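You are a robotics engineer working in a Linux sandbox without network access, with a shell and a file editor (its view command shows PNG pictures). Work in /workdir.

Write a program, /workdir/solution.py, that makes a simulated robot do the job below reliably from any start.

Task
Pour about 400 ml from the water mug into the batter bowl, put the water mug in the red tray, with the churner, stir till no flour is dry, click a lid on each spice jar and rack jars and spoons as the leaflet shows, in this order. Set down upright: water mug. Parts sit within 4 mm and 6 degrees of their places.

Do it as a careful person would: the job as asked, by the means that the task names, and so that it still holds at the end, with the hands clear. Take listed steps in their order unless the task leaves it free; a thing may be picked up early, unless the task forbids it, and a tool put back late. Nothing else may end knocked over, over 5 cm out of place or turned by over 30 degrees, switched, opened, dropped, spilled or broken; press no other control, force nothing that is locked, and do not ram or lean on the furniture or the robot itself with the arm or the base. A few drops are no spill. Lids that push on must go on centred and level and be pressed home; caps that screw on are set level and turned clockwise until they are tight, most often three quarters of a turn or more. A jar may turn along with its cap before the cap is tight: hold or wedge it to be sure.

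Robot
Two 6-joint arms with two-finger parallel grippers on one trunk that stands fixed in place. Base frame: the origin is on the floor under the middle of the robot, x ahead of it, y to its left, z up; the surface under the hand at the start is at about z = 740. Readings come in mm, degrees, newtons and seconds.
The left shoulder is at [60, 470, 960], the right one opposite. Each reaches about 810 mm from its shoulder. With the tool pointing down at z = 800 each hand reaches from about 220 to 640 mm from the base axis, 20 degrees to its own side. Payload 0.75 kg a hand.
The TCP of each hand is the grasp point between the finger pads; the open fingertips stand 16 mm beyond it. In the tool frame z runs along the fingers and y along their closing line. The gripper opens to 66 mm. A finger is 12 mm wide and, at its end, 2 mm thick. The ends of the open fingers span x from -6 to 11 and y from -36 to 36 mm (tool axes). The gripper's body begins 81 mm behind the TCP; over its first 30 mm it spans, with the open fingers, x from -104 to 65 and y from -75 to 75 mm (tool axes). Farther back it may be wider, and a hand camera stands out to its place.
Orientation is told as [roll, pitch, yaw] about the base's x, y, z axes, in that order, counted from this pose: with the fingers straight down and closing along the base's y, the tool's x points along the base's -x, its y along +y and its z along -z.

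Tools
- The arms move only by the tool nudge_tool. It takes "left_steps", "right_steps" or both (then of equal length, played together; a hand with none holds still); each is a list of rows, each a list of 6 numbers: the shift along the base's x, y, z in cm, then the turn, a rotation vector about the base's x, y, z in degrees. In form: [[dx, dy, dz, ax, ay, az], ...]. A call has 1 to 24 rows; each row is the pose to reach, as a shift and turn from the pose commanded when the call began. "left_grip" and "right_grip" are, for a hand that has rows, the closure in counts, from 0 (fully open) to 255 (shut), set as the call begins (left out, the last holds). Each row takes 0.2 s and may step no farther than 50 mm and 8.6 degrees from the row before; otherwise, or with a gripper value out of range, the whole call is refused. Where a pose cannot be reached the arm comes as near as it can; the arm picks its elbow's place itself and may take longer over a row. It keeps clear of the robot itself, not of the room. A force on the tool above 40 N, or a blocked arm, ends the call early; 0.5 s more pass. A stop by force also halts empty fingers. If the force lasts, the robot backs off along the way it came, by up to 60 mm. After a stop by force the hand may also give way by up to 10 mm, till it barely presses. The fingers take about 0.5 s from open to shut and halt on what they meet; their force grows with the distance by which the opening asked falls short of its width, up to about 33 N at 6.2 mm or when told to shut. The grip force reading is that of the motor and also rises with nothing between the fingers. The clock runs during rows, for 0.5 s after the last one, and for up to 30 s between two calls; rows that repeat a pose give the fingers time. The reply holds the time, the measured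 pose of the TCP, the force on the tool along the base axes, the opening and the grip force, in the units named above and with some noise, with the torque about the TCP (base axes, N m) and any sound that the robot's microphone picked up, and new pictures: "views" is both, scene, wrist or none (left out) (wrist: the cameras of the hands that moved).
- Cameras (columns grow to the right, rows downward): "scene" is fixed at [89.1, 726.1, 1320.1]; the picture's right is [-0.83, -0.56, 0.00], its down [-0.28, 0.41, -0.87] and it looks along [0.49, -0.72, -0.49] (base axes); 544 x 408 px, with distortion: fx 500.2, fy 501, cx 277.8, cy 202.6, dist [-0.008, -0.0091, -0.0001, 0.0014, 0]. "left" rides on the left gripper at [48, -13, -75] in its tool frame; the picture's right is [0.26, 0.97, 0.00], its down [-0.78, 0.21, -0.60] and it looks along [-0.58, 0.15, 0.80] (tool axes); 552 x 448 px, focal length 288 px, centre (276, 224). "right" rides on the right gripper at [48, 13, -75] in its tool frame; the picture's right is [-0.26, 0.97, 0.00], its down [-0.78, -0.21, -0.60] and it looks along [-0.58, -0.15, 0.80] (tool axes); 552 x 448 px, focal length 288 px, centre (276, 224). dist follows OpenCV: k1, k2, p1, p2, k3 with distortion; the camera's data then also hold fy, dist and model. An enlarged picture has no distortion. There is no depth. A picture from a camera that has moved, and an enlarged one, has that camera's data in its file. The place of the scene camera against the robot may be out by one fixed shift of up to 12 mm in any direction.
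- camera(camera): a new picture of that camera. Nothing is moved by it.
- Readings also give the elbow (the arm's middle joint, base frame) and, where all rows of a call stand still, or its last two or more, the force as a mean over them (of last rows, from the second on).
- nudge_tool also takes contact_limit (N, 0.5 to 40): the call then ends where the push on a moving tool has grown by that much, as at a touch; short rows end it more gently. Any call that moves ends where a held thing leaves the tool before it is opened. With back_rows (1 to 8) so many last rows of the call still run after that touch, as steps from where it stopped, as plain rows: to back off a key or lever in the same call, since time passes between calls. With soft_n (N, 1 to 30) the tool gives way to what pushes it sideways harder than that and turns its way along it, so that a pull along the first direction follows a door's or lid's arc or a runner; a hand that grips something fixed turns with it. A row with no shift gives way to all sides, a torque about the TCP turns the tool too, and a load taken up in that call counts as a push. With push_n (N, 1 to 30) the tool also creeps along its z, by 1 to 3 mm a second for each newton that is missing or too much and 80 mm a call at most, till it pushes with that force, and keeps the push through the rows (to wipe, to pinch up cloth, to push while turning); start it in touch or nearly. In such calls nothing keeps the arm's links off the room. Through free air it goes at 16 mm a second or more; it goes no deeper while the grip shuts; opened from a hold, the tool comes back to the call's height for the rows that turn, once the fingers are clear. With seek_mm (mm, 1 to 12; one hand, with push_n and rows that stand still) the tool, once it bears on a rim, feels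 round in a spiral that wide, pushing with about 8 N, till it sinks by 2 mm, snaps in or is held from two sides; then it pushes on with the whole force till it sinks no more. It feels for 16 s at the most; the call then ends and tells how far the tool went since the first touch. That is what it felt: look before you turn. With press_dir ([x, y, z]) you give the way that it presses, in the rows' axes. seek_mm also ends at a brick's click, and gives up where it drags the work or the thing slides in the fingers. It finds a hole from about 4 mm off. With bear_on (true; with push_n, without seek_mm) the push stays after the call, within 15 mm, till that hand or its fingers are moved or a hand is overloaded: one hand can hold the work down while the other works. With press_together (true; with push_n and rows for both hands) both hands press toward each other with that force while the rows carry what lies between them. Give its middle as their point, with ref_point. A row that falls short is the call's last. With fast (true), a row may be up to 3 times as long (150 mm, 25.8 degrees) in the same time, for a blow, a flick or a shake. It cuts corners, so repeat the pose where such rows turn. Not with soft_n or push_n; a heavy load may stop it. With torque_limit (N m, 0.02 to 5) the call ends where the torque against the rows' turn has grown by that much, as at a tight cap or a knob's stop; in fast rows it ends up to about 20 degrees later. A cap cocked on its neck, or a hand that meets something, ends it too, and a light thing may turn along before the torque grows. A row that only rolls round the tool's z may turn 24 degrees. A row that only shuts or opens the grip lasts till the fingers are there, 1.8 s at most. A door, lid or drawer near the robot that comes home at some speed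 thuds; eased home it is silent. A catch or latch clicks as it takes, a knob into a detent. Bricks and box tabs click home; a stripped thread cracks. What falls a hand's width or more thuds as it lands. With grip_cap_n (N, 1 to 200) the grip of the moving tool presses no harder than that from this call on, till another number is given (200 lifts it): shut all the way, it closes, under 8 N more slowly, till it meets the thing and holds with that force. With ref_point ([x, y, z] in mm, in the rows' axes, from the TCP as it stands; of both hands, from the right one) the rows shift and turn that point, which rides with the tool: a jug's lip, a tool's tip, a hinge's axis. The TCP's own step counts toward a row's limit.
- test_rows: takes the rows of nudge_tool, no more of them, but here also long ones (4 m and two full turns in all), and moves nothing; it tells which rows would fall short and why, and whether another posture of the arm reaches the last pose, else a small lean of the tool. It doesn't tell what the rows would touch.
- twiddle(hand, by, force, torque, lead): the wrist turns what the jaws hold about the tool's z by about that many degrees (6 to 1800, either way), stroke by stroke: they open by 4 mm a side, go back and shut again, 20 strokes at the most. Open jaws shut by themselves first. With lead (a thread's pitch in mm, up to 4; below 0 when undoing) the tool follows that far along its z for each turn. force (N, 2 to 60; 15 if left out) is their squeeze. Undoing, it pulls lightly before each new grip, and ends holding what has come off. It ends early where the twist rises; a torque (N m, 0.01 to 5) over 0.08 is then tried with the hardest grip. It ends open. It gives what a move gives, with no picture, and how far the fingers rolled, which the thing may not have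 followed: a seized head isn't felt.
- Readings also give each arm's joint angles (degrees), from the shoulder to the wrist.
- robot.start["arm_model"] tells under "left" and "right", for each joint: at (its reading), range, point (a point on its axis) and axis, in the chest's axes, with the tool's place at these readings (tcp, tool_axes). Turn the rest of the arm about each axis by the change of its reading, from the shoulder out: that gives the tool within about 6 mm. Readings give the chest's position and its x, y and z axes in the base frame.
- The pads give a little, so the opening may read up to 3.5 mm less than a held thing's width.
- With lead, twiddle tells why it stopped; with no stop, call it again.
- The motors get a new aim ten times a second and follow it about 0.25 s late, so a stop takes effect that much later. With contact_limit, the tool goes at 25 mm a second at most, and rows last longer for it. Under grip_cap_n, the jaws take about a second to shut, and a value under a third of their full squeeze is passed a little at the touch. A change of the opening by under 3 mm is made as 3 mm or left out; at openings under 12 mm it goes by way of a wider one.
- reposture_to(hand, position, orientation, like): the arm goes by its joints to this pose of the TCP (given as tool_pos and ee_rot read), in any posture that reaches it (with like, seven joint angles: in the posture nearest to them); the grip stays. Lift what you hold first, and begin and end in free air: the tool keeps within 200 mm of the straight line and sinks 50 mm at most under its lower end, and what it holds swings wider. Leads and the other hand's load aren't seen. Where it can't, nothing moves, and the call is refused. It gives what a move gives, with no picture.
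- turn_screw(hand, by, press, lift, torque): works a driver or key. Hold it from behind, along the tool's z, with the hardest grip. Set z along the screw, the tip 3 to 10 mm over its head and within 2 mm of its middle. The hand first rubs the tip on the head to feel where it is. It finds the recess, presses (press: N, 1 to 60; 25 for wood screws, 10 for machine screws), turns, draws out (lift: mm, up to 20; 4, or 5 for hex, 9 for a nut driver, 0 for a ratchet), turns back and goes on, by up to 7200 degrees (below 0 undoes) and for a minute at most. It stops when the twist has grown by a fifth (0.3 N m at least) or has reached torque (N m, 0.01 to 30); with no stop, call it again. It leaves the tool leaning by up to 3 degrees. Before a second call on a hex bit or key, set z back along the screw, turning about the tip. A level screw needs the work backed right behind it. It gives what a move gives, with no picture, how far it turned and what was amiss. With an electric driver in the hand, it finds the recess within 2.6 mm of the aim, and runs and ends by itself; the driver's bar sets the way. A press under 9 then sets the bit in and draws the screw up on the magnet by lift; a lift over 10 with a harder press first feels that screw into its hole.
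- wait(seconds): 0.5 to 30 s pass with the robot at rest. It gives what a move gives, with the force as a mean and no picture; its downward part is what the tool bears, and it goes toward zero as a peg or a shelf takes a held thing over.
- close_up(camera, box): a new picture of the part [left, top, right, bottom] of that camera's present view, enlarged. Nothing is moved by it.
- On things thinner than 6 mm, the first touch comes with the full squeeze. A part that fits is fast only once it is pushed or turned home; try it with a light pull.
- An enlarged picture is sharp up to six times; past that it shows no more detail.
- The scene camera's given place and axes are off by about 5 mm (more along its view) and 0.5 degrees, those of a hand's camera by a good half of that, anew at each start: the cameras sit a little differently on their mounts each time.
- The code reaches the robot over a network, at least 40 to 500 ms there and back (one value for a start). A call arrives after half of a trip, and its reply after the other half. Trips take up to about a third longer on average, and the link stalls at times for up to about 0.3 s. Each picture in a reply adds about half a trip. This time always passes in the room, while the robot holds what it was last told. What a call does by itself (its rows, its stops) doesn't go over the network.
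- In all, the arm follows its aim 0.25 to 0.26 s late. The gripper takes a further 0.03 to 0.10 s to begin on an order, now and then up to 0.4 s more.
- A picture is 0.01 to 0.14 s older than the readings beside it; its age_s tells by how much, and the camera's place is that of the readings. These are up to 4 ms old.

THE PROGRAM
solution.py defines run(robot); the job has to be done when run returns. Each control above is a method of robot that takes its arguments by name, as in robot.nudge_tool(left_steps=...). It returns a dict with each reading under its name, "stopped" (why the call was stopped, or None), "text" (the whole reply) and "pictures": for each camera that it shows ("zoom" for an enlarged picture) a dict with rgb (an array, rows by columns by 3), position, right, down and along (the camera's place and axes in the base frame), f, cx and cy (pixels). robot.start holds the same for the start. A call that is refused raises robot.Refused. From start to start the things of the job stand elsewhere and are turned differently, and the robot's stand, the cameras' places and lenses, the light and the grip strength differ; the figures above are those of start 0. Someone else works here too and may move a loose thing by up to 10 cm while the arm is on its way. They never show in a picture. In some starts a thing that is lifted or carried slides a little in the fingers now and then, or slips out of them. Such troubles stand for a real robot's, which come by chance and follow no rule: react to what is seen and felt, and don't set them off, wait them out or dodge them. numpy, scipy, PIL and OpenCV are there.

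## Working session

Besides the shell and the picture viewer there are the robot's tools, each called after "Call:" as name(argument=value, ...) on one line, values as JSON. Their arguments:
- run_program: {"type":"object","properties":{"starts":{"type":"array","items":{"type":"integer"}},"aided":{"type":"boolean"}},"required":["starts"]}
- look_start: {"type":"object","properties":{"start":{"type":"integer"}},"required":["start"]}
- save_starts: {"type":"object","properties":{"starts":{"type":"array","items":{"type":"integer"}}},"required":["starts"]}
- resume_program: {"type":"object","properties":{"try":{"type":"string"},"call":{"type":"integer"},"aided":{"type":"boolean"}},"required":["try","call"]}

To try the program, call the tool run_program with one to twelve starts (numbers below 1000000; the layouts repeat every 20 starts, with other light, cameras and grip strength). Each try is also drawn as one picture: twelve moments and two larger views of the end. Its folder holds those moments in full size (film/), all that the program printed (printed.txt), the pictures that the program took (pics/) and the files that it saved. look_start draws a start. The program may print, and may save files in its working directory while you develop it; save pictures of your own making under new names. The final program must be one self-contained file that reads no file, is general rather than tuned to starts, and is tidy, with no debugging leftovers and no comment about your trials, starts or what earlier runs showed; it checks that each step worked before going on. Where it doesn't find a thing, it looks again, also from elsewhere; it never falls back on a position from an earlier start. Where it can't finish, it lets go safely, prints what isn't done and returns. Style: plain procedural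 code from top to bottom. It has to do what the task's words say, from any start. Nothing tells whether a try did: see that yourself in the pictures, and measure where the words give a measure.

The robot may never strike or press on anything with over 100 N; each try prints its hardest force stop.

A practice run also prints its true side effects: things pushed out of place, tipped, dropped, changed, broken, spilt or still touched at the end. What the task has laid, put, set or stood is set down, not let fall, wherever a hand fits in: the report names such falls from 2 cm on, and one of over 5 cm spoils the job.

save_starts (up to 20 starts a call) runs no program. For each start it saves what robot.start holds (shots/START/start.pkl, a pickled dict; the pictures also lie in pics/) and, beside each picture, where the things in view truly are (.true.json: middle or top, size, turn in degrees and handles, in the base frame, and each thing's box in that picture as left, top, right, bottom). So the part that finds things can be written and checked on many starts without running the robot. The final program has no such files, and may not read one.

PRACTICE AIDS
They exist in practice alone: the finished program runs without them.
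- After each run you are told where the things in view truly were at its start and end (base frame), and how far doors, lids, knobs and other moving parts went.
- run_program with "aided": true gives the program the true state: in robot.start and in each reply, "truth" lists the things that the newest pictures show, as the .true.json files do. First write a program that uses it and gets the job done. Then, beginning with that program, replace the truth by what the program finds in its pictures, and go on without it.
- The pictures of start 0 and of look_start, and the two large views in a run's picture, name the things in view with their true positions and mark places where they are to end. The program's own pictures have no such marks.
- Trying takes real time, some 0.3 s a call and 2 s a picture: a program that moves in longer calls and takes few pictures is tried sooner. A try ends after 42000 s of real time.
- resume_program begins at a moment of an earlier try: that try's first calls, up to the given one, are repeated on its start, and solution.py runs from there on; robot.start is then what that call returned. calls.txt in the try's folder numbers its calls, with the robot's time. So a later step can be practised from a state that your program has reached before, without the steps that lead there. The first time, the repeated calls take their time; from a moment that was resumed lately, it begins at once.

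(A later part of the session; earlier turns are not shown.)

```bash
cd /workdir; echo ------; cat tools/mk.sh; head -60 parts/dbg.py; python tools/stats.py 032 | tail -30
```

```text
------
#!/bin/bash
cd /workdir; cat parts/[a-z]_*.py parts/dbg.py "$@" > solution.py; python -c "import solution"


# ---- development harness
import pickle, time, traceback, os, sys
np.set_printoptions(precision=1, suppress=True, linewidth=200)
SWITCH = open('/workdir/dev_switch').read(); WALL = 16
LOG = []; T0 = time.time()
DBG = open('dbg.txt', 'w', buffering=1) if os.getcwd().startswith('/workdir/runs') else sys.stdout
def D(*a): print('[%d]' % getattr(getattr(state, 'robot', None), 'n', 0), *['%.1f' % x if isinstance(x, (float, np.floating)) else x for x in a], file=DBG)
class Proxy:
    def __init__(s, r, n=0): s._r = r; s.start = r.start; s.Refused = r.Refused; s.n = n; s.truth = []; s.last = None; s.t = 0
    def __getattr__(s, name):
        f = getattr(s._r, name)
        def g(**k):
            if s.n > 1700: raise RuntimeError('call cap')
            if time.time() - T0 > WALL * 60: raise RuntimeError('wall cap')
            try: r = f(**k)
            except s.Refused as e: s.n += 1; D('REFUSED', name, str(e)[:200]); LOG.append((name, k, None)); raise
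            s.n += 1; d = dict(r, wall=time.time() - T0); s.t = r.get('t', s.t)
            if 'left_tool_pos' in r: s.last = r
            if r.get('truth') and d.get('pictures'): s.truth = r['truth']
            if d.get('pictures'):
                d['pictures'] = {c: dict(p, rgb=cv2.imencode('.png', np.ascontiguousarray(p['rgb']))[1]) for c, p in d['pictures'].items()}
            extra = [l for l in r['text'].split('\n') if not l.startswith(('t:', 'left_', 'right_', 'chest', 'picture', 'truth', 'left joints', 'right joints', 'stops so far')) and l.strip()]
            if extra and name != 'camera' and name != 'close_up': D('TEXT', ' / '.join(extra)[:300])
            LOG.append((name, k, d)); return r
        return g
def dump(): pickle.dump((dict(state.robot.start), LOG), open('log.pkl', 'wb'))
def checkpoint(tag):
    d = {k: v for k, v in vars(state).items() if k not in ('robot',)}
    pickle.dump((state.robot.n, d), open('ck_%d.pkl' % state.robot.n, 'wb'))
def restore(robot, path):
    n, d = pickle.load(open('/workdir/runs/' + path + '.pkl', 'rb')); vars(state).update(d); state.robot = Proxy(robot, n)
def F(h): return np.array(state.robot.last[h + '_wrist_force'])
def S(s): return '%s tilt%d sw%d c%.1f r%d' % (s.hand[0], np.degrees(np.arccos(-s.hold.axes[2, 2])) + .5, wrap(forward(work_pose(s)[1]) - azimuth_to(s.hand, s.site.origin)), s.cost, apart(s.site.origin, SHOULDER[s.hand]))
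def TR(thing):
    w = {'capped': thing.name, 'jar': thing.name}.get(thing.kind, thing.kind); T = [t for t in state.robot.truth if w in t['name'] and 'centre' in t]
    if not T: return ''
    t = min(T, key=lambda t: apart(t['centre'], thing.origin)); return 'TRUE %s yaw %s tilt %s z %s' % (t['centre'], t['yaw'], t.get('tilt'), t.get('foot_top_z'))
def hook(name, before=None, after=None):
    f = globals()[name]
    def g(*a, **k):
        pre = before(*a, **k) if before else None
        r = f(*a, **k)
        if after: after(pre, r, *a, **k)
        return r
    globals()[name] = g
def rel(s, o): p, a = held_pose(s.hand); return np.r_[(p - o) @ rot_z(s.yaw), np.degrees(a[:2, 2] @ rot_z(s.yaw)[:2, :2])]
_sight = sight
def sight(view, thing, spread, reaches=(8, 4, 2.5), *a):
    fit = _sight(view, thing, spread, reaches, *a)
    if reaches[0] > 8: D('  sight', thing.name, fit and 'match %.2f shown %.2f' % (fit.match, fit.shown), fit and to_local(thing, fit.origin), fit and turn_vector(thing.axes.T @ fit.axes), 'd', length(view.place - thing.origin))
    return fit
hook('match_rim', None, lambda p, r, v, o, *a: D('  rim', r[0], r[1] - o))
hook('water_line', None, lambda p, r, v, m: D('  level', r[0], '%.3f' % r[1], water_up_to(r[0])))
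hook('grip', lambda t, s: D('GRIP', t.name, S(s)), lambda p, r, t, s: D('  gap', state.arms[s.hand].gap, 'off', state.arms[s.hand].grasp.origin + s.hold.axes.T @ s.hold.point, F(s.hand)))
hook('hover', lambda s, o: D('PUT', state.arms[s.hand].load.name, S(s)))
hook('lower', lambda s, o, a: rel(s, o), lambda p, r, s, o, a: D('  lower', a, p, '->', rel(s, o), F(s.hand)))
hook('bear_down', None, lambda p, r, h, pt, a, f: D('  bear', f, 'snap', int(state.lidded.snapped), (tool_pose(h)[0] - pt) @ rot_z(forward(a)), F(h), state.arms[h].gap))
def _miss(h, p, a, *k): finish(h); return (tool_pose(h)[0] - p) @ rot_z(azimuth_to(h, p)), state.robot.n
180 | +bS +S +bS +S +bS +bS | + + + + + + | t0 280  stir 52 back 17 close 125 rack 116 spoon 108 away 3 = 423 tr 1 [318] !!! All done.
182 | +S ----+S +S +S +S +S | + + -+ + + + | t0 252  stir 45 back 16 close 108 rack 124 spoon 81 away 3 = 379 tr 10 [299] !!! Not done: rack spoon 1.
183 | +S +S +S +S +S +S | + + + + + + | t0 325  stir 50 back 17 close 112 rack 133 spoon 64 away 3 = 380 tr 0 [292] !!! All done.
184 | +S +S +S +bS +S +S | + + + + + + | t0 162  stir 44 back 14 close 97 rack 108 spoon 72 away 2 = 339 tr 0 [246] !!! All done.
186 | ---+bS +S +S +S +S +bS | + -+ + + ------+ + | t0 304  stir 46 back 17 close 126 rack 160 spoon 55 away 3 = 409 tr 0 [344] !!! All done.
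187 | +S +S +S +S +S +S | --+ ------+ ---------+ + + + | t0 171  stir 51 back 17 close 111 rack 250 spoon 58 away 3 = 493 tr 1 [324] !!! All done.
192 | +S +S +S +S +bS +bS | + + -+ ---+ + + | t0 244  stir 51 back 19 close 129 rack 153 spoon 87 away 3 = 445 tr 1 [309] !!! All done.
193 | +S +S +S +S +S +S | + + --------+ + + + | t0 184  stir 48 back 17 close 98 rack 152 spoon 68 away 3 = 390 tr 1 [282] !!! All done.
195 | +S +S +b -+S +S +bS | + + ------------+ + -+ + | t0 221  stir 44 back 15 close 101 rack 196 spoon 96 away 3 = 457 tr 2 [369] !!! All done.
199 | +S +S +S +S +bS +S | ------+ + + + + + | t0 186  stir 41 back 15 close 102 rack 150 spoon 54 away 3 = 367 tr 0 [264] !!! All done.
200 | +bS +bS +bS +bS +bS +bS | + + + -+ -+ + | t0 284  stir 50 back 17 close 144 rack 129 spoon 102 away 9 = 453 tr 13 done: rack spoon 1; take the hands away.
206 | +S +S +S +S +S +S | + + + + + + | t0 284  stir 46 back 17 close 94 rack 143 spoon 53 away 3 = 357 tr 1 [301] !!! All done.
```

```bash
cd /workdir; for r in 027 029 030 031 032; do echo == $r; for d in runs/${r}_*; do echo $(basename $d) $(stat -c '%w' $d/dbg.txt | cut -c12-19) $(stat -c '%y' $d/dbg.txt | cut -c12-19) $(stat -c '%y' $d/film.png | cut -c12-19); done | awk '{printf "%s %s %s %s | ", substr($1,10),substr($2,1,5),substr($3,1,5),substr($4,1,5)} END {print ""}'; done; cat parts/i_run.py; sed -n 60,200p parts/dbg.py
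```

```text
== 027
80 04:10 08:44 00:00 | 81 04:10 08:40 00:00 | 82 04:10 08:48 00:00 | 83 04:10 08:43 00:00 | 85 04:10 08:42 00:00 | 86 04:10 08:41 00:00 | 89 04:10 08:41 00:00 | 92 04:10 08:41 00:00 | 93 04:10 08:42 00:00 | 94 04:10 08:42 00:00 | 97 04:10 08:41 00:00 | 98 04:10 08:41 00:00 | 
== 029
102 16:30 16:46 00:00 | 103 16:30 16:45 00:00 | 105 16:30 16:46 00:00 | 112 16:30 16:45 00:00 | 115 16:30 16:45 00:00 | 117 16:30 16:46 00:00 | 119 16:30 16:43 00:00 | 120 16:30 16:46 00:00 | 124 16:30 16:43 00:00 | 127 16:30 16:44 00:00 | 128 16:30 16:46 00:00 | 133 16:30 16:43 00:00 | 
== 030
141 17:34 19:43 00:00 | 144 17:34 19:36 00:00 | 146 17:34 19:38 00:00 | 147 17:34 19:43 00:00 | 148 17:33 19:40 00:00 | 150 17:34 19:36 00:00 | 151 17:34 19:38 00:00 | 155 17:33 19:37 00:00 | 156 17:33 19:35 00:00 | 157 17:33 19:42 00:00 | 158 17:33 19:36 00:00 | 159 17:33 19:40 00:00 | 
== 031
148 20:06 20:20 00:00 | 151 20:06 20:23 00:00 | 156 20:06 20:19 00:00 | 161 20:06 20:19 00:00 | 165 20:07 20:19 00:00 | 166 20:07 20:22 00:00 | 169 20:07 20:21 00:00 | 170 20:07 20:20 00:00 | 174 20:06 20:20 00:00 | 177 20:06 20:20 00:00 | 178 20:07 20:21 00:00 | 179 20:07 20:20 00:00 | 
== 032
180 20:37 20:52 00:00 | 182 20:37 20:51 00:00 | 183 20:37 20:52 00:00 | 184 20:37 20:49 00:00 | 186 20:37 20:52 00:00 | 187 20:37 20:52 00:00 | 192 20:37 20:52 00:00 | 193 20:37 20:50 00:00 | 195 20:37 20:52 00:00 | 199 20:37 20:49 00:00 | 200 20:37 20:53 00:00 | 206 20:37 20:51 00:00 | 

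# ------------------------------------------------------------------ the job

def need(*things):
    for thing in things:
        if thing.status != 'known':
            raise Trouble('the %s has not been found' % thing.name)


def recover():
    """After trouble: back off, find what is lost and empty the hands of all but the churner."""
    for hand, arm in state.arms.items():
        finish(hand)
        if arm.load and not holding(hand):
            arm.load.origin = at(held_pose(hand)[0], 0)
            arm.load.status, arm.load = 'lost', None
        height = tool_pose(hand)[0][2] - TABLE
        if height < (260 if arm.load else 180):
            if not arm.load and arm.gap < 10:
                release(hand, 25)
            swing(hand, raised(hand, arm.q, height + 45), GENTLE)
        if carries(hand, 'mug'):
            put_aside(hand)
    find_lost()
    for hand, arm in state.arms.items():
        if arm.load and not carries(hand, 'churner'):
            put_aside(hand)


def attempt(what, tries, step, *arguments):
    """Work at a step till it holds. True if it does."""
    for _ in range(tries):
        try:
            if state.troubled:
                recover()
                state.troubled = False
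            step(*arguments)
            return True
        except (Trouble, ValueError) as trouble:
            print('While trying to %s: %s.' % (what, trouble))
            state.troubled = True
    return False


def do(what, tries, step, *arguments):
    """Attempt a step that the job asks for, and note it if it fails."""
    done = attempt(what, tries, step, *arguments)
    if not done:
        state.undone.append(what)
    return done


def get_ready():
    for lid in things_of('lid'):
        attempt('bring %s near' % lid.name, 3, bring_near, lid)
    for least_gain in (8, 15):
        attempt('draw the rack near', 3, draw_rack_near, least_gain)
    for spoon in things_of('spoon'):
        attempt('bring %s within reach' % spoon.name, 3, bring_within_reach, spoon)
    for name in reversed(SPICES):
        attempt('bring the %s jar near' % name, 3, bring_near, the(name))


def withdraw():
    for hand in SIDE:
        if SIDE[hand] * tool_pose(hand)[0][1] > -380 or tool_pose(hand)[0][2] < TABLE + 200:
            park(hand)
        finish(hand)


def run(robot):
    state.leaflet, state.water, state.pours, state.troubled, state.undone = None, None, 0, False, []
    start_arms(robot)
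    list_things()
    if do('find the things', 2, survey):
        do('pour the water', 5, pour)
        if state.pours:
            do('put the mug in the tray', 4, mug_to_tray)
        get_ready()
        do('stir the batter', 5, stir)
        do('put the churner back', 3, put_churner_back)
        jars = [the(name) for name in SPICES]
        for jar in sorted(jars, key=lambda jar: -jar.origin[1]):
            do('close the %s jar' % jar.name, 5, close_jar, jar)
        for jar in jars:
            do('rack the %s jar' % jar.name, 5, rack_jar, jar)
        for spoon, slot in zip(sorted(things_of('spoon'), key=lambda spoon: spoon.origin[0]), SLOTS):
            do('rack %s' % spoon.name, 10, rack_spoon, spoon, slot)
    do('take the hands away', 3, withdraw)
    print('Not done: %s.' % '; '.join(state.undone) if state.undone else 'All done.')
def _miss(h, p, a, *k): finish(h); return (tool_pose(h)[0] - p) @ rot_z(azimuth_to(h, p)), state.robot.n
hook('settle', _miss, lambda p, r, h, pt, a, *k: D('  settle', p[0], state.robot.n - p[1], _miss(h, pt, a)[0]))
hook('dry_lumps', None, lambda p, r, v: D('  lumps', [(int(a), q[:2].round()) for a, q in r], 'sim', state.robot.t, 'wall', (time.time() - T0) / 60))
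hook('find_in', None, lambda p, r, v: D('FIND', len(v), [(t.name, t.status) for t in state.things if t.status in ('lost', 'missing')]))
hook('measure', lambda v, t: t.origin.copy(), lambda p, r, v, t: D('  seen', r, t.name, t.origin[:2], yaw_of(t), 'jump', apart(p, t.origin), TR(t)))
hook('survey', None, lambda p, r: D('SURVEY', [(t.name, t.status) for t in state.things if t.status != 'known'], [a.errors[:6] for a in state.arms.values()]))
hook('attempt', lambda w, *a: (checkpoint(w), D('=====', w, 'sim', state.robot.t, 'cpu', time.process_time(), 'wall', (time.time() - T0) / 60)))
hook('push', lambda t, l: (t.origin.copy(), yaw_of(t), D('PUSH', t.name, len(l), l[0], l[-1], TR(t))), lambda p, r, t, l: D('  pushed', t.name, p[0][:2], p[1], '->', t.origin[:2], yaw_of(t), TR(t)))
hook('probe', None, lambda p, r, s, m: D('  probe', r, rel(s, m), F(s.hand)))
hook('tip_mug', lambda s, w, rest: D('TIP', w, rest, tilt_keeping(rest), 'nearer', s.nearer, 'side', s.hold.side, 'sim', state.robot.t), lambda p, r, s, w, rest: D('  tipped sim', state.robot.t, 'wall', (time.time() - T0) / 60, state.arms[s.hand].gap))
hook('water_in_mug', None, lambda p, r: D('WATER', r))
_print = print
def print(*a, **k):
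    if 'file' in k: return _print(*a, **k)
    D('!!!', *a)
    if a[0].startswith(('Not', 'All')): _print(*a)
_run = run
def run(robot):
    try: main(robot)
    except Exception: D(traceback.format_exc()[-1200:]); _print('CRASH')
    D('END sim', state.robot.t, 'cpu', time.process_time()); dump()
def main(robot): _run(Proxy(robot))
```

```bash
cd /workdir; cat parts/g_batter.py; diff old11/h_spices.py parts/h_spices.py | head -150
```

```text
# ---------------------------------------------------------------- the batter

POUR, POUR_SHORT = 400.0, 35.0  # ml: what is asked, and how much less will still do
MUG_DEPTHS = np.arange(2.5, MUG_HEIGHT)
MUG_BORE = np.maximum(36.6 + 0.0165 * MUG_DEPTHS, 41.5 - 0.36 * (MUG_HEIGHT - MUG_DEPTHS))
FLOW_HEAD = 3.0  # how far the water stands over the lip when it has all but stopped running
PINCH_GIVE = 3.5  # how much farther the mug tips than the fingers
STIR_RADIUS, STIR_LOOPS, STIR_ROUNDS = 56.0, 7, 9
BATTER_LEVEL, BATTER_RADIUS = 42.0, 71.0


def water_up_to(level):
    return np.pi * np.sum(MUG_BORE ** 2 * np.clip(level - MUG_DEPTHS + 0.5, 0, 1)) / 1000


def water_kept(tilt):
    """How much stays in the mug at a tilt."""
    c, s = np.cos(np.radians(tilt)), np.sin(np.radians(tilt))
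    surface = np.max(MUG_DEPTHS * c - MUG_BORE * s) + FLOW_HEAD
    half_angle = np.arccos(np.clip((MUG_DEPTHS * c - surface) / s / MUG_BORE, -1, 1))
    return np.sum(MUG_BORE ** 2 * (half_angle - np.sin(2 * half_angle) / 2)) / 1000


def tilt_keeping(water):
    tilts = np.arange(88, 4.9, -0.5)
    return np.interp(water, [water_kept(tilt) for tilt in tilts], tilts, left=96)


def water_line(view, mug):
    """The height of the sharpest edge on the mug's far inner wall, and how sharp it is."""
    levels = np.arange(4, 120, 0.5)
    outs = np.array([direction(heading(mug.origin - view.place) + angle) for angle in range(-70, 71, 4)])
    wall = mug.origin + np.interp(levels, MUG_DEPTHS, MUG_BORE)[:, None, None] * outs + levels[:, None, None] * UP
    pixels = project(view, wall)
    inward = unit(pixels - project(view, wall + UP))
    logs = np.log(view.rgb + 4)
    steps = [sample(logs, pixels + k * inward) for k in (-6, -2, 2, 6)]
    edge = steps[2] - steps[1] - (steps[1] - steps[0] + steps[3] - steps[2]) / 2
    sharpness = length(np.mean(np.clip(edge, -0.15, 0.15) * shows(view, wall)[..., None], axis=1))
    return levels[sharpness.argmax()], sharpness.max()


def water_in_mug():
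    """Measure the water in the standing mug, from more sides till two looks agree."""
    mug, levels = the('mug'), []
    hand = nearer_hand(mug.origin)
    set_gap(hand, FULL_GAP)
    for swerve, tilt in ((0, 5), (30, 6), (-30, 6), (0, 14), (20, 20), (-20, 20), (0, 28)):
        q = eye_pose(hand, mug.origin + 120 * UP, 175, azimuth_to(hand, mug.origin) + swerve, tilt)
        if strain(q) == np.inf or path_clearance(hand, [q]) < 15:
            continue
        travel(hand, q)
        view = take_view(hand)
        if not measure(view, mug):
            if levels:
                continue
            lose(mug)
        level, _ = water_line(enlarge(view, mug.origin + 100 * UP, 55), mug)
        agreeing = [other for other in levels if abs(other - level) < 4]
        if agreeing:
            return water_up_to(np.mean(agreeing + [level]))
        levels.append(level)
    raise Trouble('the water in the mug could not be measured')


def pour_pose(stance, tilt):
    """The mug's pose while pouring. Its foot stays over the bowl as long as water could run down its wall."""
    outward = azimuth_to(stance.hand, the('bowl').origin)
    middle, way = the('bowl').origin - stance.nearer * direction(outward), outward - 85 * stance.hold.side
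    ahead = np.interp(tilt, [0, 25, 35, 45, 55, 65, 80], [-50, 0, 12, 17, 5, -20, -30])
    angle = np.radians(max(tilt, 1))
    height = max(92 + min((ahead + 98) / np.tan(angle), MUG_HEIGHT * np.cos(angle)), 118)
    height += np.interp(tilt, [0, 25, 60, 80], [30, 11, 5, 0])
    frame = rot_z(way) @ rot_y(tilt)
    return at(middle + ahead * direction(way), height) - frame @ [MUG_RIM, 0, MUG_HEIGHT], frame @ stance.hold.lip.T


def pour_strain(stance, last_tilt):
    """How awkward the pour is with this hold."""
    hand, hold = stance.hand, stance.hold
    poses = [pour_pose(stance, tilt) for tilt in np.linspace(0, last_tilt, 14)]
    path = np.array(joint_path(hand, [(origin + axes @ hold.point, axes @ hold.axes) for origin, axes in poses], np.zeros(6)))
    if not all(map(within_limits, path)) or abs(np.diff(path, axis=0)).max() > 30 or abs(path[:, 3]).max() > 130:
        return np.inf
    points = [*arm_points(hand, path, 5)] + [origin + bulk_points(the('mug')) @ axes.T for origin, axes in poses]
    if clearance(np.concatenate(points), known_things(the('mug'), the('bowl'))) < 10:
        return np.inf
    return max(0, 45 - path[:, 2].min()) / 7 + max(0, 20 - abs(path[:, 4]).min()) / 5


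def tip_mug(stance, water, rest):
    """Bring the mug over the bowl, tip it till only the rest of its water is left, and right it again."""
    hand = stance.hand
    first = max(tilt_keeping(water) - 12, 2)
    last = tilt_keeping(rest) - PINCH_GIVE

    def path(tilts):
        return joint_path(hand, [carry_pose(hand, *pour_pose(stance, tilt)) for tilt in tilts], state.arms[hand].q)

    # This far out the shoulder can hold the full mug but not lift it, so it only sinks.
    start = np.array(path(np.arange(0, first, 2)))
    start[:, 1] = np.minimum.accumulate(start[::-1, 1])[::-1]
    travel(hand, start[0])
    check_load(hand)
    state.pours += 1
    follow(hand, start)
    for tilts in (np.arange(first, last, 1.6), [last] * 5, [last] * 4, np.linspace(last, 0, 24)[1:]):
        follow(hand, path(tilts))
    check_load(hand)


def mug_stance():
    """The hold that serves best to take the mug and to pour. `nearer` is off the bowl's middle."""
    mug, choices = the('mug'), []
    for pick in stances_at(mug, site_of(mug), HOLDS['mug']):
        swerve = abs(wrap(forward(work_pose(pick)[1]) - azimuth_to(pick.hand, mug.origin)))
        if swerve < 30:
            cost = pick.cost + pick.hold.cost + swerve / 10
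            for nearer in (0, 12, 24):
                stance = Record(**vars(pick), nearer=nearer)
                choices.append((cost + nearer / 14 + pour_strain(stance, 88), stance))
    cost, stance = min(choices, key=lambda choice: choice[0], default=(np.inf, None))
    if cost == np.inf:
        raise Trouble('no hold of the mug reaches over the bowl')
    return stance


def pour():
    """Pour what is still missing, set the mug down and measure what is left in it."""
    mug, bowl = the('mug'), the('bowl')
    need(mug, bowl)
    water = water_in_mug()
    state.water = state.water or water
    while state.water - water < POUR - POUR_SHORT and water > 10:
        if state.pours > 1:
            raise Trouble('only %d ml have been poured' % (state.water - water))
        stance = mug_stance()
        pick_up(mug, stance)
        check_load(stance.hand)
        watch(OTHER[stance.hand], bowl)
        tip_mug(stance, water, state.water - POUR)
        put_aside(stance.hand)
        water = water_in_mug()


def in_tray():
    return abs(to_local(the('tray'), the('mug').origin)[:2]).max() < 10


def look_at_tray():
    tray = the('tray')
    hand = nearer_hand(tray.origin)
    inspect(hand, tray, at(tray.origin, 90), tool_axes(azimuth_to(hand, tray.origin), 30))


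def mug_to_tray():
    mug, tray = the('mug'), the('tray')
    need(mug, tray)
    if not in_tray():
        look_at_tray()
        put = fetch(mug, make_site(tray.origin + TRAY_FLOOR * UP, None, tray))
        set_down(put)
        inspect(put.hand, mug, *work_pose(put))
        look_at_tray()
    if not in_tray():
        raise Trouble('the mug is off the middle of the tray')


def stir_poses(hand, places):
    """Tool poses that put the upright churner's tip at these places, which count from the middle of the bowl's foot."""
    bowl = the('bowl').origin
    fingers = rot_y(90) @ state.arms[hand].grasp.axes[2]
    axes = rot_z(azimuth_to(hand, bowl) - heading(fingers)) @ rot_y(90)
    return [carry_pose(hand, bowl + place - axes @ [114, 0, SHAFT_HEIGHT], axes) for place in places]


def dipped(place):
    """The churner's tip in the batter, as near to a place as the wall allows."""
    radius = min(length(place[:2]), STIR_RADIUS)
    return radius * direction(heading(place)) + np.interp(radius, [45, 56], [28, 33]) * UP


def loops():
    """Places on loops between the middle of the bowl and its wall, all round it, and then along the wall."""
    ways = np.linspace(0, 360, 7 * STIR_LOOPS, endpoint=False)
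    places = [STIR_RADIUS / 2 * (direction(way) - direction(way + STIR_LOOPS * way)) for way in ways]
    places += [STIR_RADIUS / 2 * direction(0)] + [STIR_RADIUS * direction(way) for way in np.linspace(0, 360, 15)]
    return [60 * UP] + [dipped(place) for place in places]


def dabs(lumps):
    """Places that push each lump under and stir round it."""
    places = []
    for lump in lumps:
        above = dipped(lump) + 28 * UP
        places += [above, above, dipped(lump)] + [dipped(lump + 11 * direction(angle)) for angle in range(0, 480, 60)] + [above]
    return places


def look_into_bowl(hand):
    """A view of the batter from as steeply above as a hand gets, high over the hand that stirs."""
    target, poses = at(the('bowl').origin, BATTER_LEVEL), []
    for distance, slant, roll in product((440, 500, 560), range(22, 56, 2), (0, 160, -160)):
        q = eye_pose(hand, target, distance, azimuth_to(hand, target), slant + (18 if roll else -18), roll)
        poses.append((slant / 5 + distance / 150 + strain(q), q))
    set_gap(hand, FULL_GAP)
    travel(hand, min(poses, key=lambda pose: pose[0])[1])
    return take_view(hand)


def dry_lumps(view):
    """The white patches on the batter as they are now: area and place in the bowl, the largest first."""
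    bowl = the('bowl').origin
    view = enlarge(view, at(bowl, BATTER_LEVEL), 85)
    spots = np.stack(np.meshgrid(*[np.arange(-BATTER_RADIUS, BATTER_RADIUS)] * 2, [BATTER_LEVEL]), -1)[:, :, 0]
    rays = view.place - bowl - spots
    at_rim = spots + rays * (BOWL_HEIGHT - BATTER_LEVEL) / rays[..., 2:]
    inside = (length(spots[..., :2]) < BATTER_RADIUS) & (length(at_rim[..., :2]) < BOWL_RIM - 8) & shows(view, bowl + spots)
    colours = sample(view.colour, project(view, bowl + spots))
    white = inside & (colours[..., 0] > 0.12) & (colours[..., 1] > -0.13) & (colours[..., 2] > 0.1)
    count, patches = cv2.connectedComponents(cv2.morphologyEx(white.astype(np.uint8), cv2.MORPH_OPEN, np.ones((3, 3))))
    lumps = [(np.sum(patches == number), spots[patches == number].mean(0)) for number in range(1, count)]
    return sorted(lumps, key=lambda lump: -lump[0])


def take_churner():
    churner, bowl = the('churner'), the('bowl')
    need(churner)
    picks = stances_at(churner, site_of(churner), HOLDS['churner'])
    picks = [pick for pick in picks if apart(SHOULDER[pick.hand], bowl.origin) < 745]
    if not picks:
        raise Trouble('no hand reaches both the churner and the bowl')
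    pick_up(churner, picks[0])
    check_load(picks[0].hand)
    return picks[0].hand


def stir():
    """Stir the whole bowl, then the lumps that the other hand's camera still sees."""
    bowl = the('bowl')
    need(bowl)
    hand = next((hand for hand in SIDE if carries(hand, 'churner')), None) or take_churner()
    inspect(hand, bowl, at(bowl.origin, 60), tool_axes(azimuth_to(hand, bowl.origin), 42))
    travel(hand, joints_for(hand, *stir_poses(hand, [110 * UP])[0]))
    check_load(hand)
    view = look_into_bowl(OTHER[hand])
    aside = 46 * direction(azimuth_to(view.hand, bowl.origin))
    places = loops()
    for _ in range(STIR_ROUNDS):
        places += [places[-1] * [1, 1, 0] + 60 * UP, aside + 80 * UP] + [aside + 108 * UP] * 3
        follow(hand, joint_path(hand, stir_poses(hand, places), state.arms[hand].q), in_touch=True)
        check_load(hand)
        lumps = dry_lumps(view)
        if not lumps:
            return
        places = loops() if len(lumps) > 3 or sum(area for area, _ in lumps) > 200 else dabs([place for _, place in lumps])
    state.undone.append('wet the last lumps of flour')


def put_churner_back():
    for hand in SIDE:
        if carries(hand, 'churner'):
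            put_aside(hand)
10a11
> HARD_PICK = 9.0  # a spoon whose pick costs more is pushed first
148a150,159
> def bring_within_reach(spoon):
>     """Make a spoon easy to take. If another one keeps it from being pushed, that is moved away."""
>     turn_within_reach(spoon)
>     for other in known_things(spoon):
>         if other.kind == 'spoon' and apart(other.origin, spoon.origin) < 200 \
>                 and foreseen(len(SPICES), pick_cost, spoon, 0) > HARD_PICK:
>             move_away(other, to_world(spoon, haul(spoon)))
>             turn_within_reach(spoon)
> 
> 
291c302
<     if pick_cost(spoon, 0) > 9:
---
>     if pick_cost(spoon, 0) > HARD_PICK:
```

```bash
cd /workdir; cp solution.py /tmp/short_dry.py; printf "open('/workdir/dev_switch').read()\ndef run(robot):\n    print('clock check only')\n" > solution.py; grep -n "def probe" -B3 -A75 parts/h_spices.py; diff old11/f_hands.py parts/f_hands.py; diff old11/e_plan.py parts/e_plan.py
```

```text
7a8
> PASSED = 4.0  # how far under a mouth a load has surely passed it
211d211
<     arm = state.arms[hand]
213,214c213,214
<     if not holding(hand) or (arm.load.kind == 'spoon' and arm.gap < SPOON_GAP):
<         raise Trouble('the %s has slipped' % arm.load.name)
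---
>     if not holding(hand):
>         raise Trouble('the %s has slipped' % state.arms[hand].load.name)
325c325,328
<     """Try if the load passes a mouth. Only the shoulder moves, so the load does not skid if it lands on the edge."""
---
>     """Try if the load passes a mouth. Only the shoulder moves, so the load does not skid if it lands on the edge.
> 
>     A load that stops only a little too high may hang on the joint's friction, so it is aimed lower once more.
>     """
329,331c332,333
<     level = mouth[2] - 4
<     drop = held_pose(hand)[0][2] - level + sticking(hand, mouth) + 0.5
<     goal = rest + shoulder * np.degrees(drop / apart(mouth, SHOULDER[hand]))
---
>     per_mm = shoulder * np.degrees(1 / apart(mouth, SHOULDER[hand]))
>     goal = rest + per_mm * (held_pose(hand)[0][2] - mouth[2] + PASSED + sticking(hand, mouth) + 0.5)
333c335,339
<     return held_pose(hand)[0][2] < level
---
>     depth = mouth[2] - held_pose(hand)[0][2]
>     if PASSED / 2 < depth <= PASSED:
>         command(hand, [goal + 4.5 * per_mm] * 2)
>         return mouth[2] - held_pose(hand)[0][2] > depth + 2.2
>     return depth > PASSED
371a378,379
>     if in_slot and state.arms[stance.hand].gap < SPOON_GAP:
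>         raise Trouble('the spoon has rolled in the fingers')
32c32,33
<         least = min(least, np.max([(LEAFLET_LEAN * z - x - 4) * 0.92, abs(y) - LEAFLET_HALF - 3, z - LEAFLET_HEIGHT], axis=0).min())
---
>         gaps = [(LEAFLET_LEAN * z - x - 4) * 0.92, abs(y) - LEAFLET_HALF - 3, z - LEAFLET_HEIGHT]
>         least = min(least, np.max(gaps, axis=0).min())
86,87c87,88
<     need = 30 if with_mug else 22
<     need_at_ends = min(need, path_clearance(hand, [arm.q, goal]) - 2)
---
>     margin = 30 if with_mug else 22
>     end_margin = min(margin, path_clearance(hand, [arm.q, goal]) - 2)
100,101c101,102
<         at_ends = min(room(arm.q, tops[0]), room(tops[-1], goal)) - need_at_ends
<         ways.append((min(at_ends + 2, room(*tops) - (need if height else need_at_ends)), tops + [goal]))
---
>         at_ends = min(room(arm.q, tops[0]), room(tops[-1], goal)) - end_margin
>         ways.append((min(at_ends + 2, room(*tops) - (margin if height else end_margin)), tops + [goal]))
206c207,208
<             thing.origin, thing.axes = to_world(support, to_local(before, thing.origin)), support.axes @ before.axes.T @ thing.axes
---
>             thing.origin = to_world(support, to_local(before, thing.origin))
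>             thing.axes = support.axes @ before.axes.T @ thing.axes
```

Call:
run_program(starts=[0], aided=true)

```text
start 0: the program ran to its end; ended at 0 s after 0 calls; force stops 0; side effects: none; picture: runs/033_start0/film.png
truly, at the start (base frame, mm): water mug middle [539.0, 286.0, 805.0], turned 109.0 degrees; batter bowl middle [640.0, 100.0, 780.0], turned -92.0 degrees; mug tray top [734.0, 281.0, 745.0], turned -86.0 degrees; churner middle [455.0, 146.0, 756.0], turned -1.0 degrees; teak spice rack middle [688.0, -176.0, 754.0], turned -92.0 degrees; turmeric jar middle [459.0, -82.0, 769.0], turned -33.0 degrees; chilli jar middle [315.0, -185.0, 769.0], turned -129.0 degrees; mustard jar middle [545.0, -297.0, 769.0], turned -46.0 degrees; salt jar middle [547.0, -162.0, 769.0], turned -137.0 degrees; cumin jar middle [461.0, -318.0, 769.0], turned 82.0 degrees; coriander jar middle [373.0, -276.0, 769.0], turned 89.0 degrees; tasting spoon middle [772.0, -435.0, 758.0], turned -78.0 degrees; tasting spoon middle [684.0, -482.0, 758.0], turned -104.0 degrees; steel jar lid middle [376.0, 252.0, 747.0], turned 15.0 degrees; steel jar lid middle [561.0, -58.0, 747.0], turned -102.0 degrees; steel jar lid middle [347.0, 90.0, 747.0], turned 167.0 degrees
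truly, at the end (base frame, mm): water mug middle [539.0, 286.0, 805.0], turned 109.0 degrees; batter bowl middle [640.0, 100.0, 780.0], turned -92.0 degrees; mug tray top [734.0, 281.0, 745.0], turned -86.0 degrees; churner middle [455.0, 146.0, 756.0], turned -1.0 degrees; teak spice rack middle [688.0, -176.0, 754.0], turned -92.0 degrees; turmeric jar middle [459.0, -82.0, 769.0], turned -33.0 degrees; chilli jar middle [315.0, -185.0, 769.0], turned -129.0 degrees; mustard jar middle [545.0, -297.0, 769.0], turned -46.0 degrees; salt jar middle [547.0, -162.0, 769.0], turned -137.0 degrees; cumin jar middle [461.0, -318.0, 769.0], turned 82.0 degrees; coriander jar middle [373.0, -276.0, 769.0], turned 89.0 degrees; tasting spoon middle [772.0, -435.0, 758.0], turned -78.0 degrees; tasting spoon middle [684.0, -482.0, 758.0], turned -104.0 degrees; steel jar lid middle [376.0, 252.0, 747.0], turned 15.0 degrees; steel jar lid middle [561.0, -58.0, 747.0], turned -102.0 degrees; steel jar lid middle [347.0, 90.0, 747.0], turned 167.0 degrees
clock check only
```

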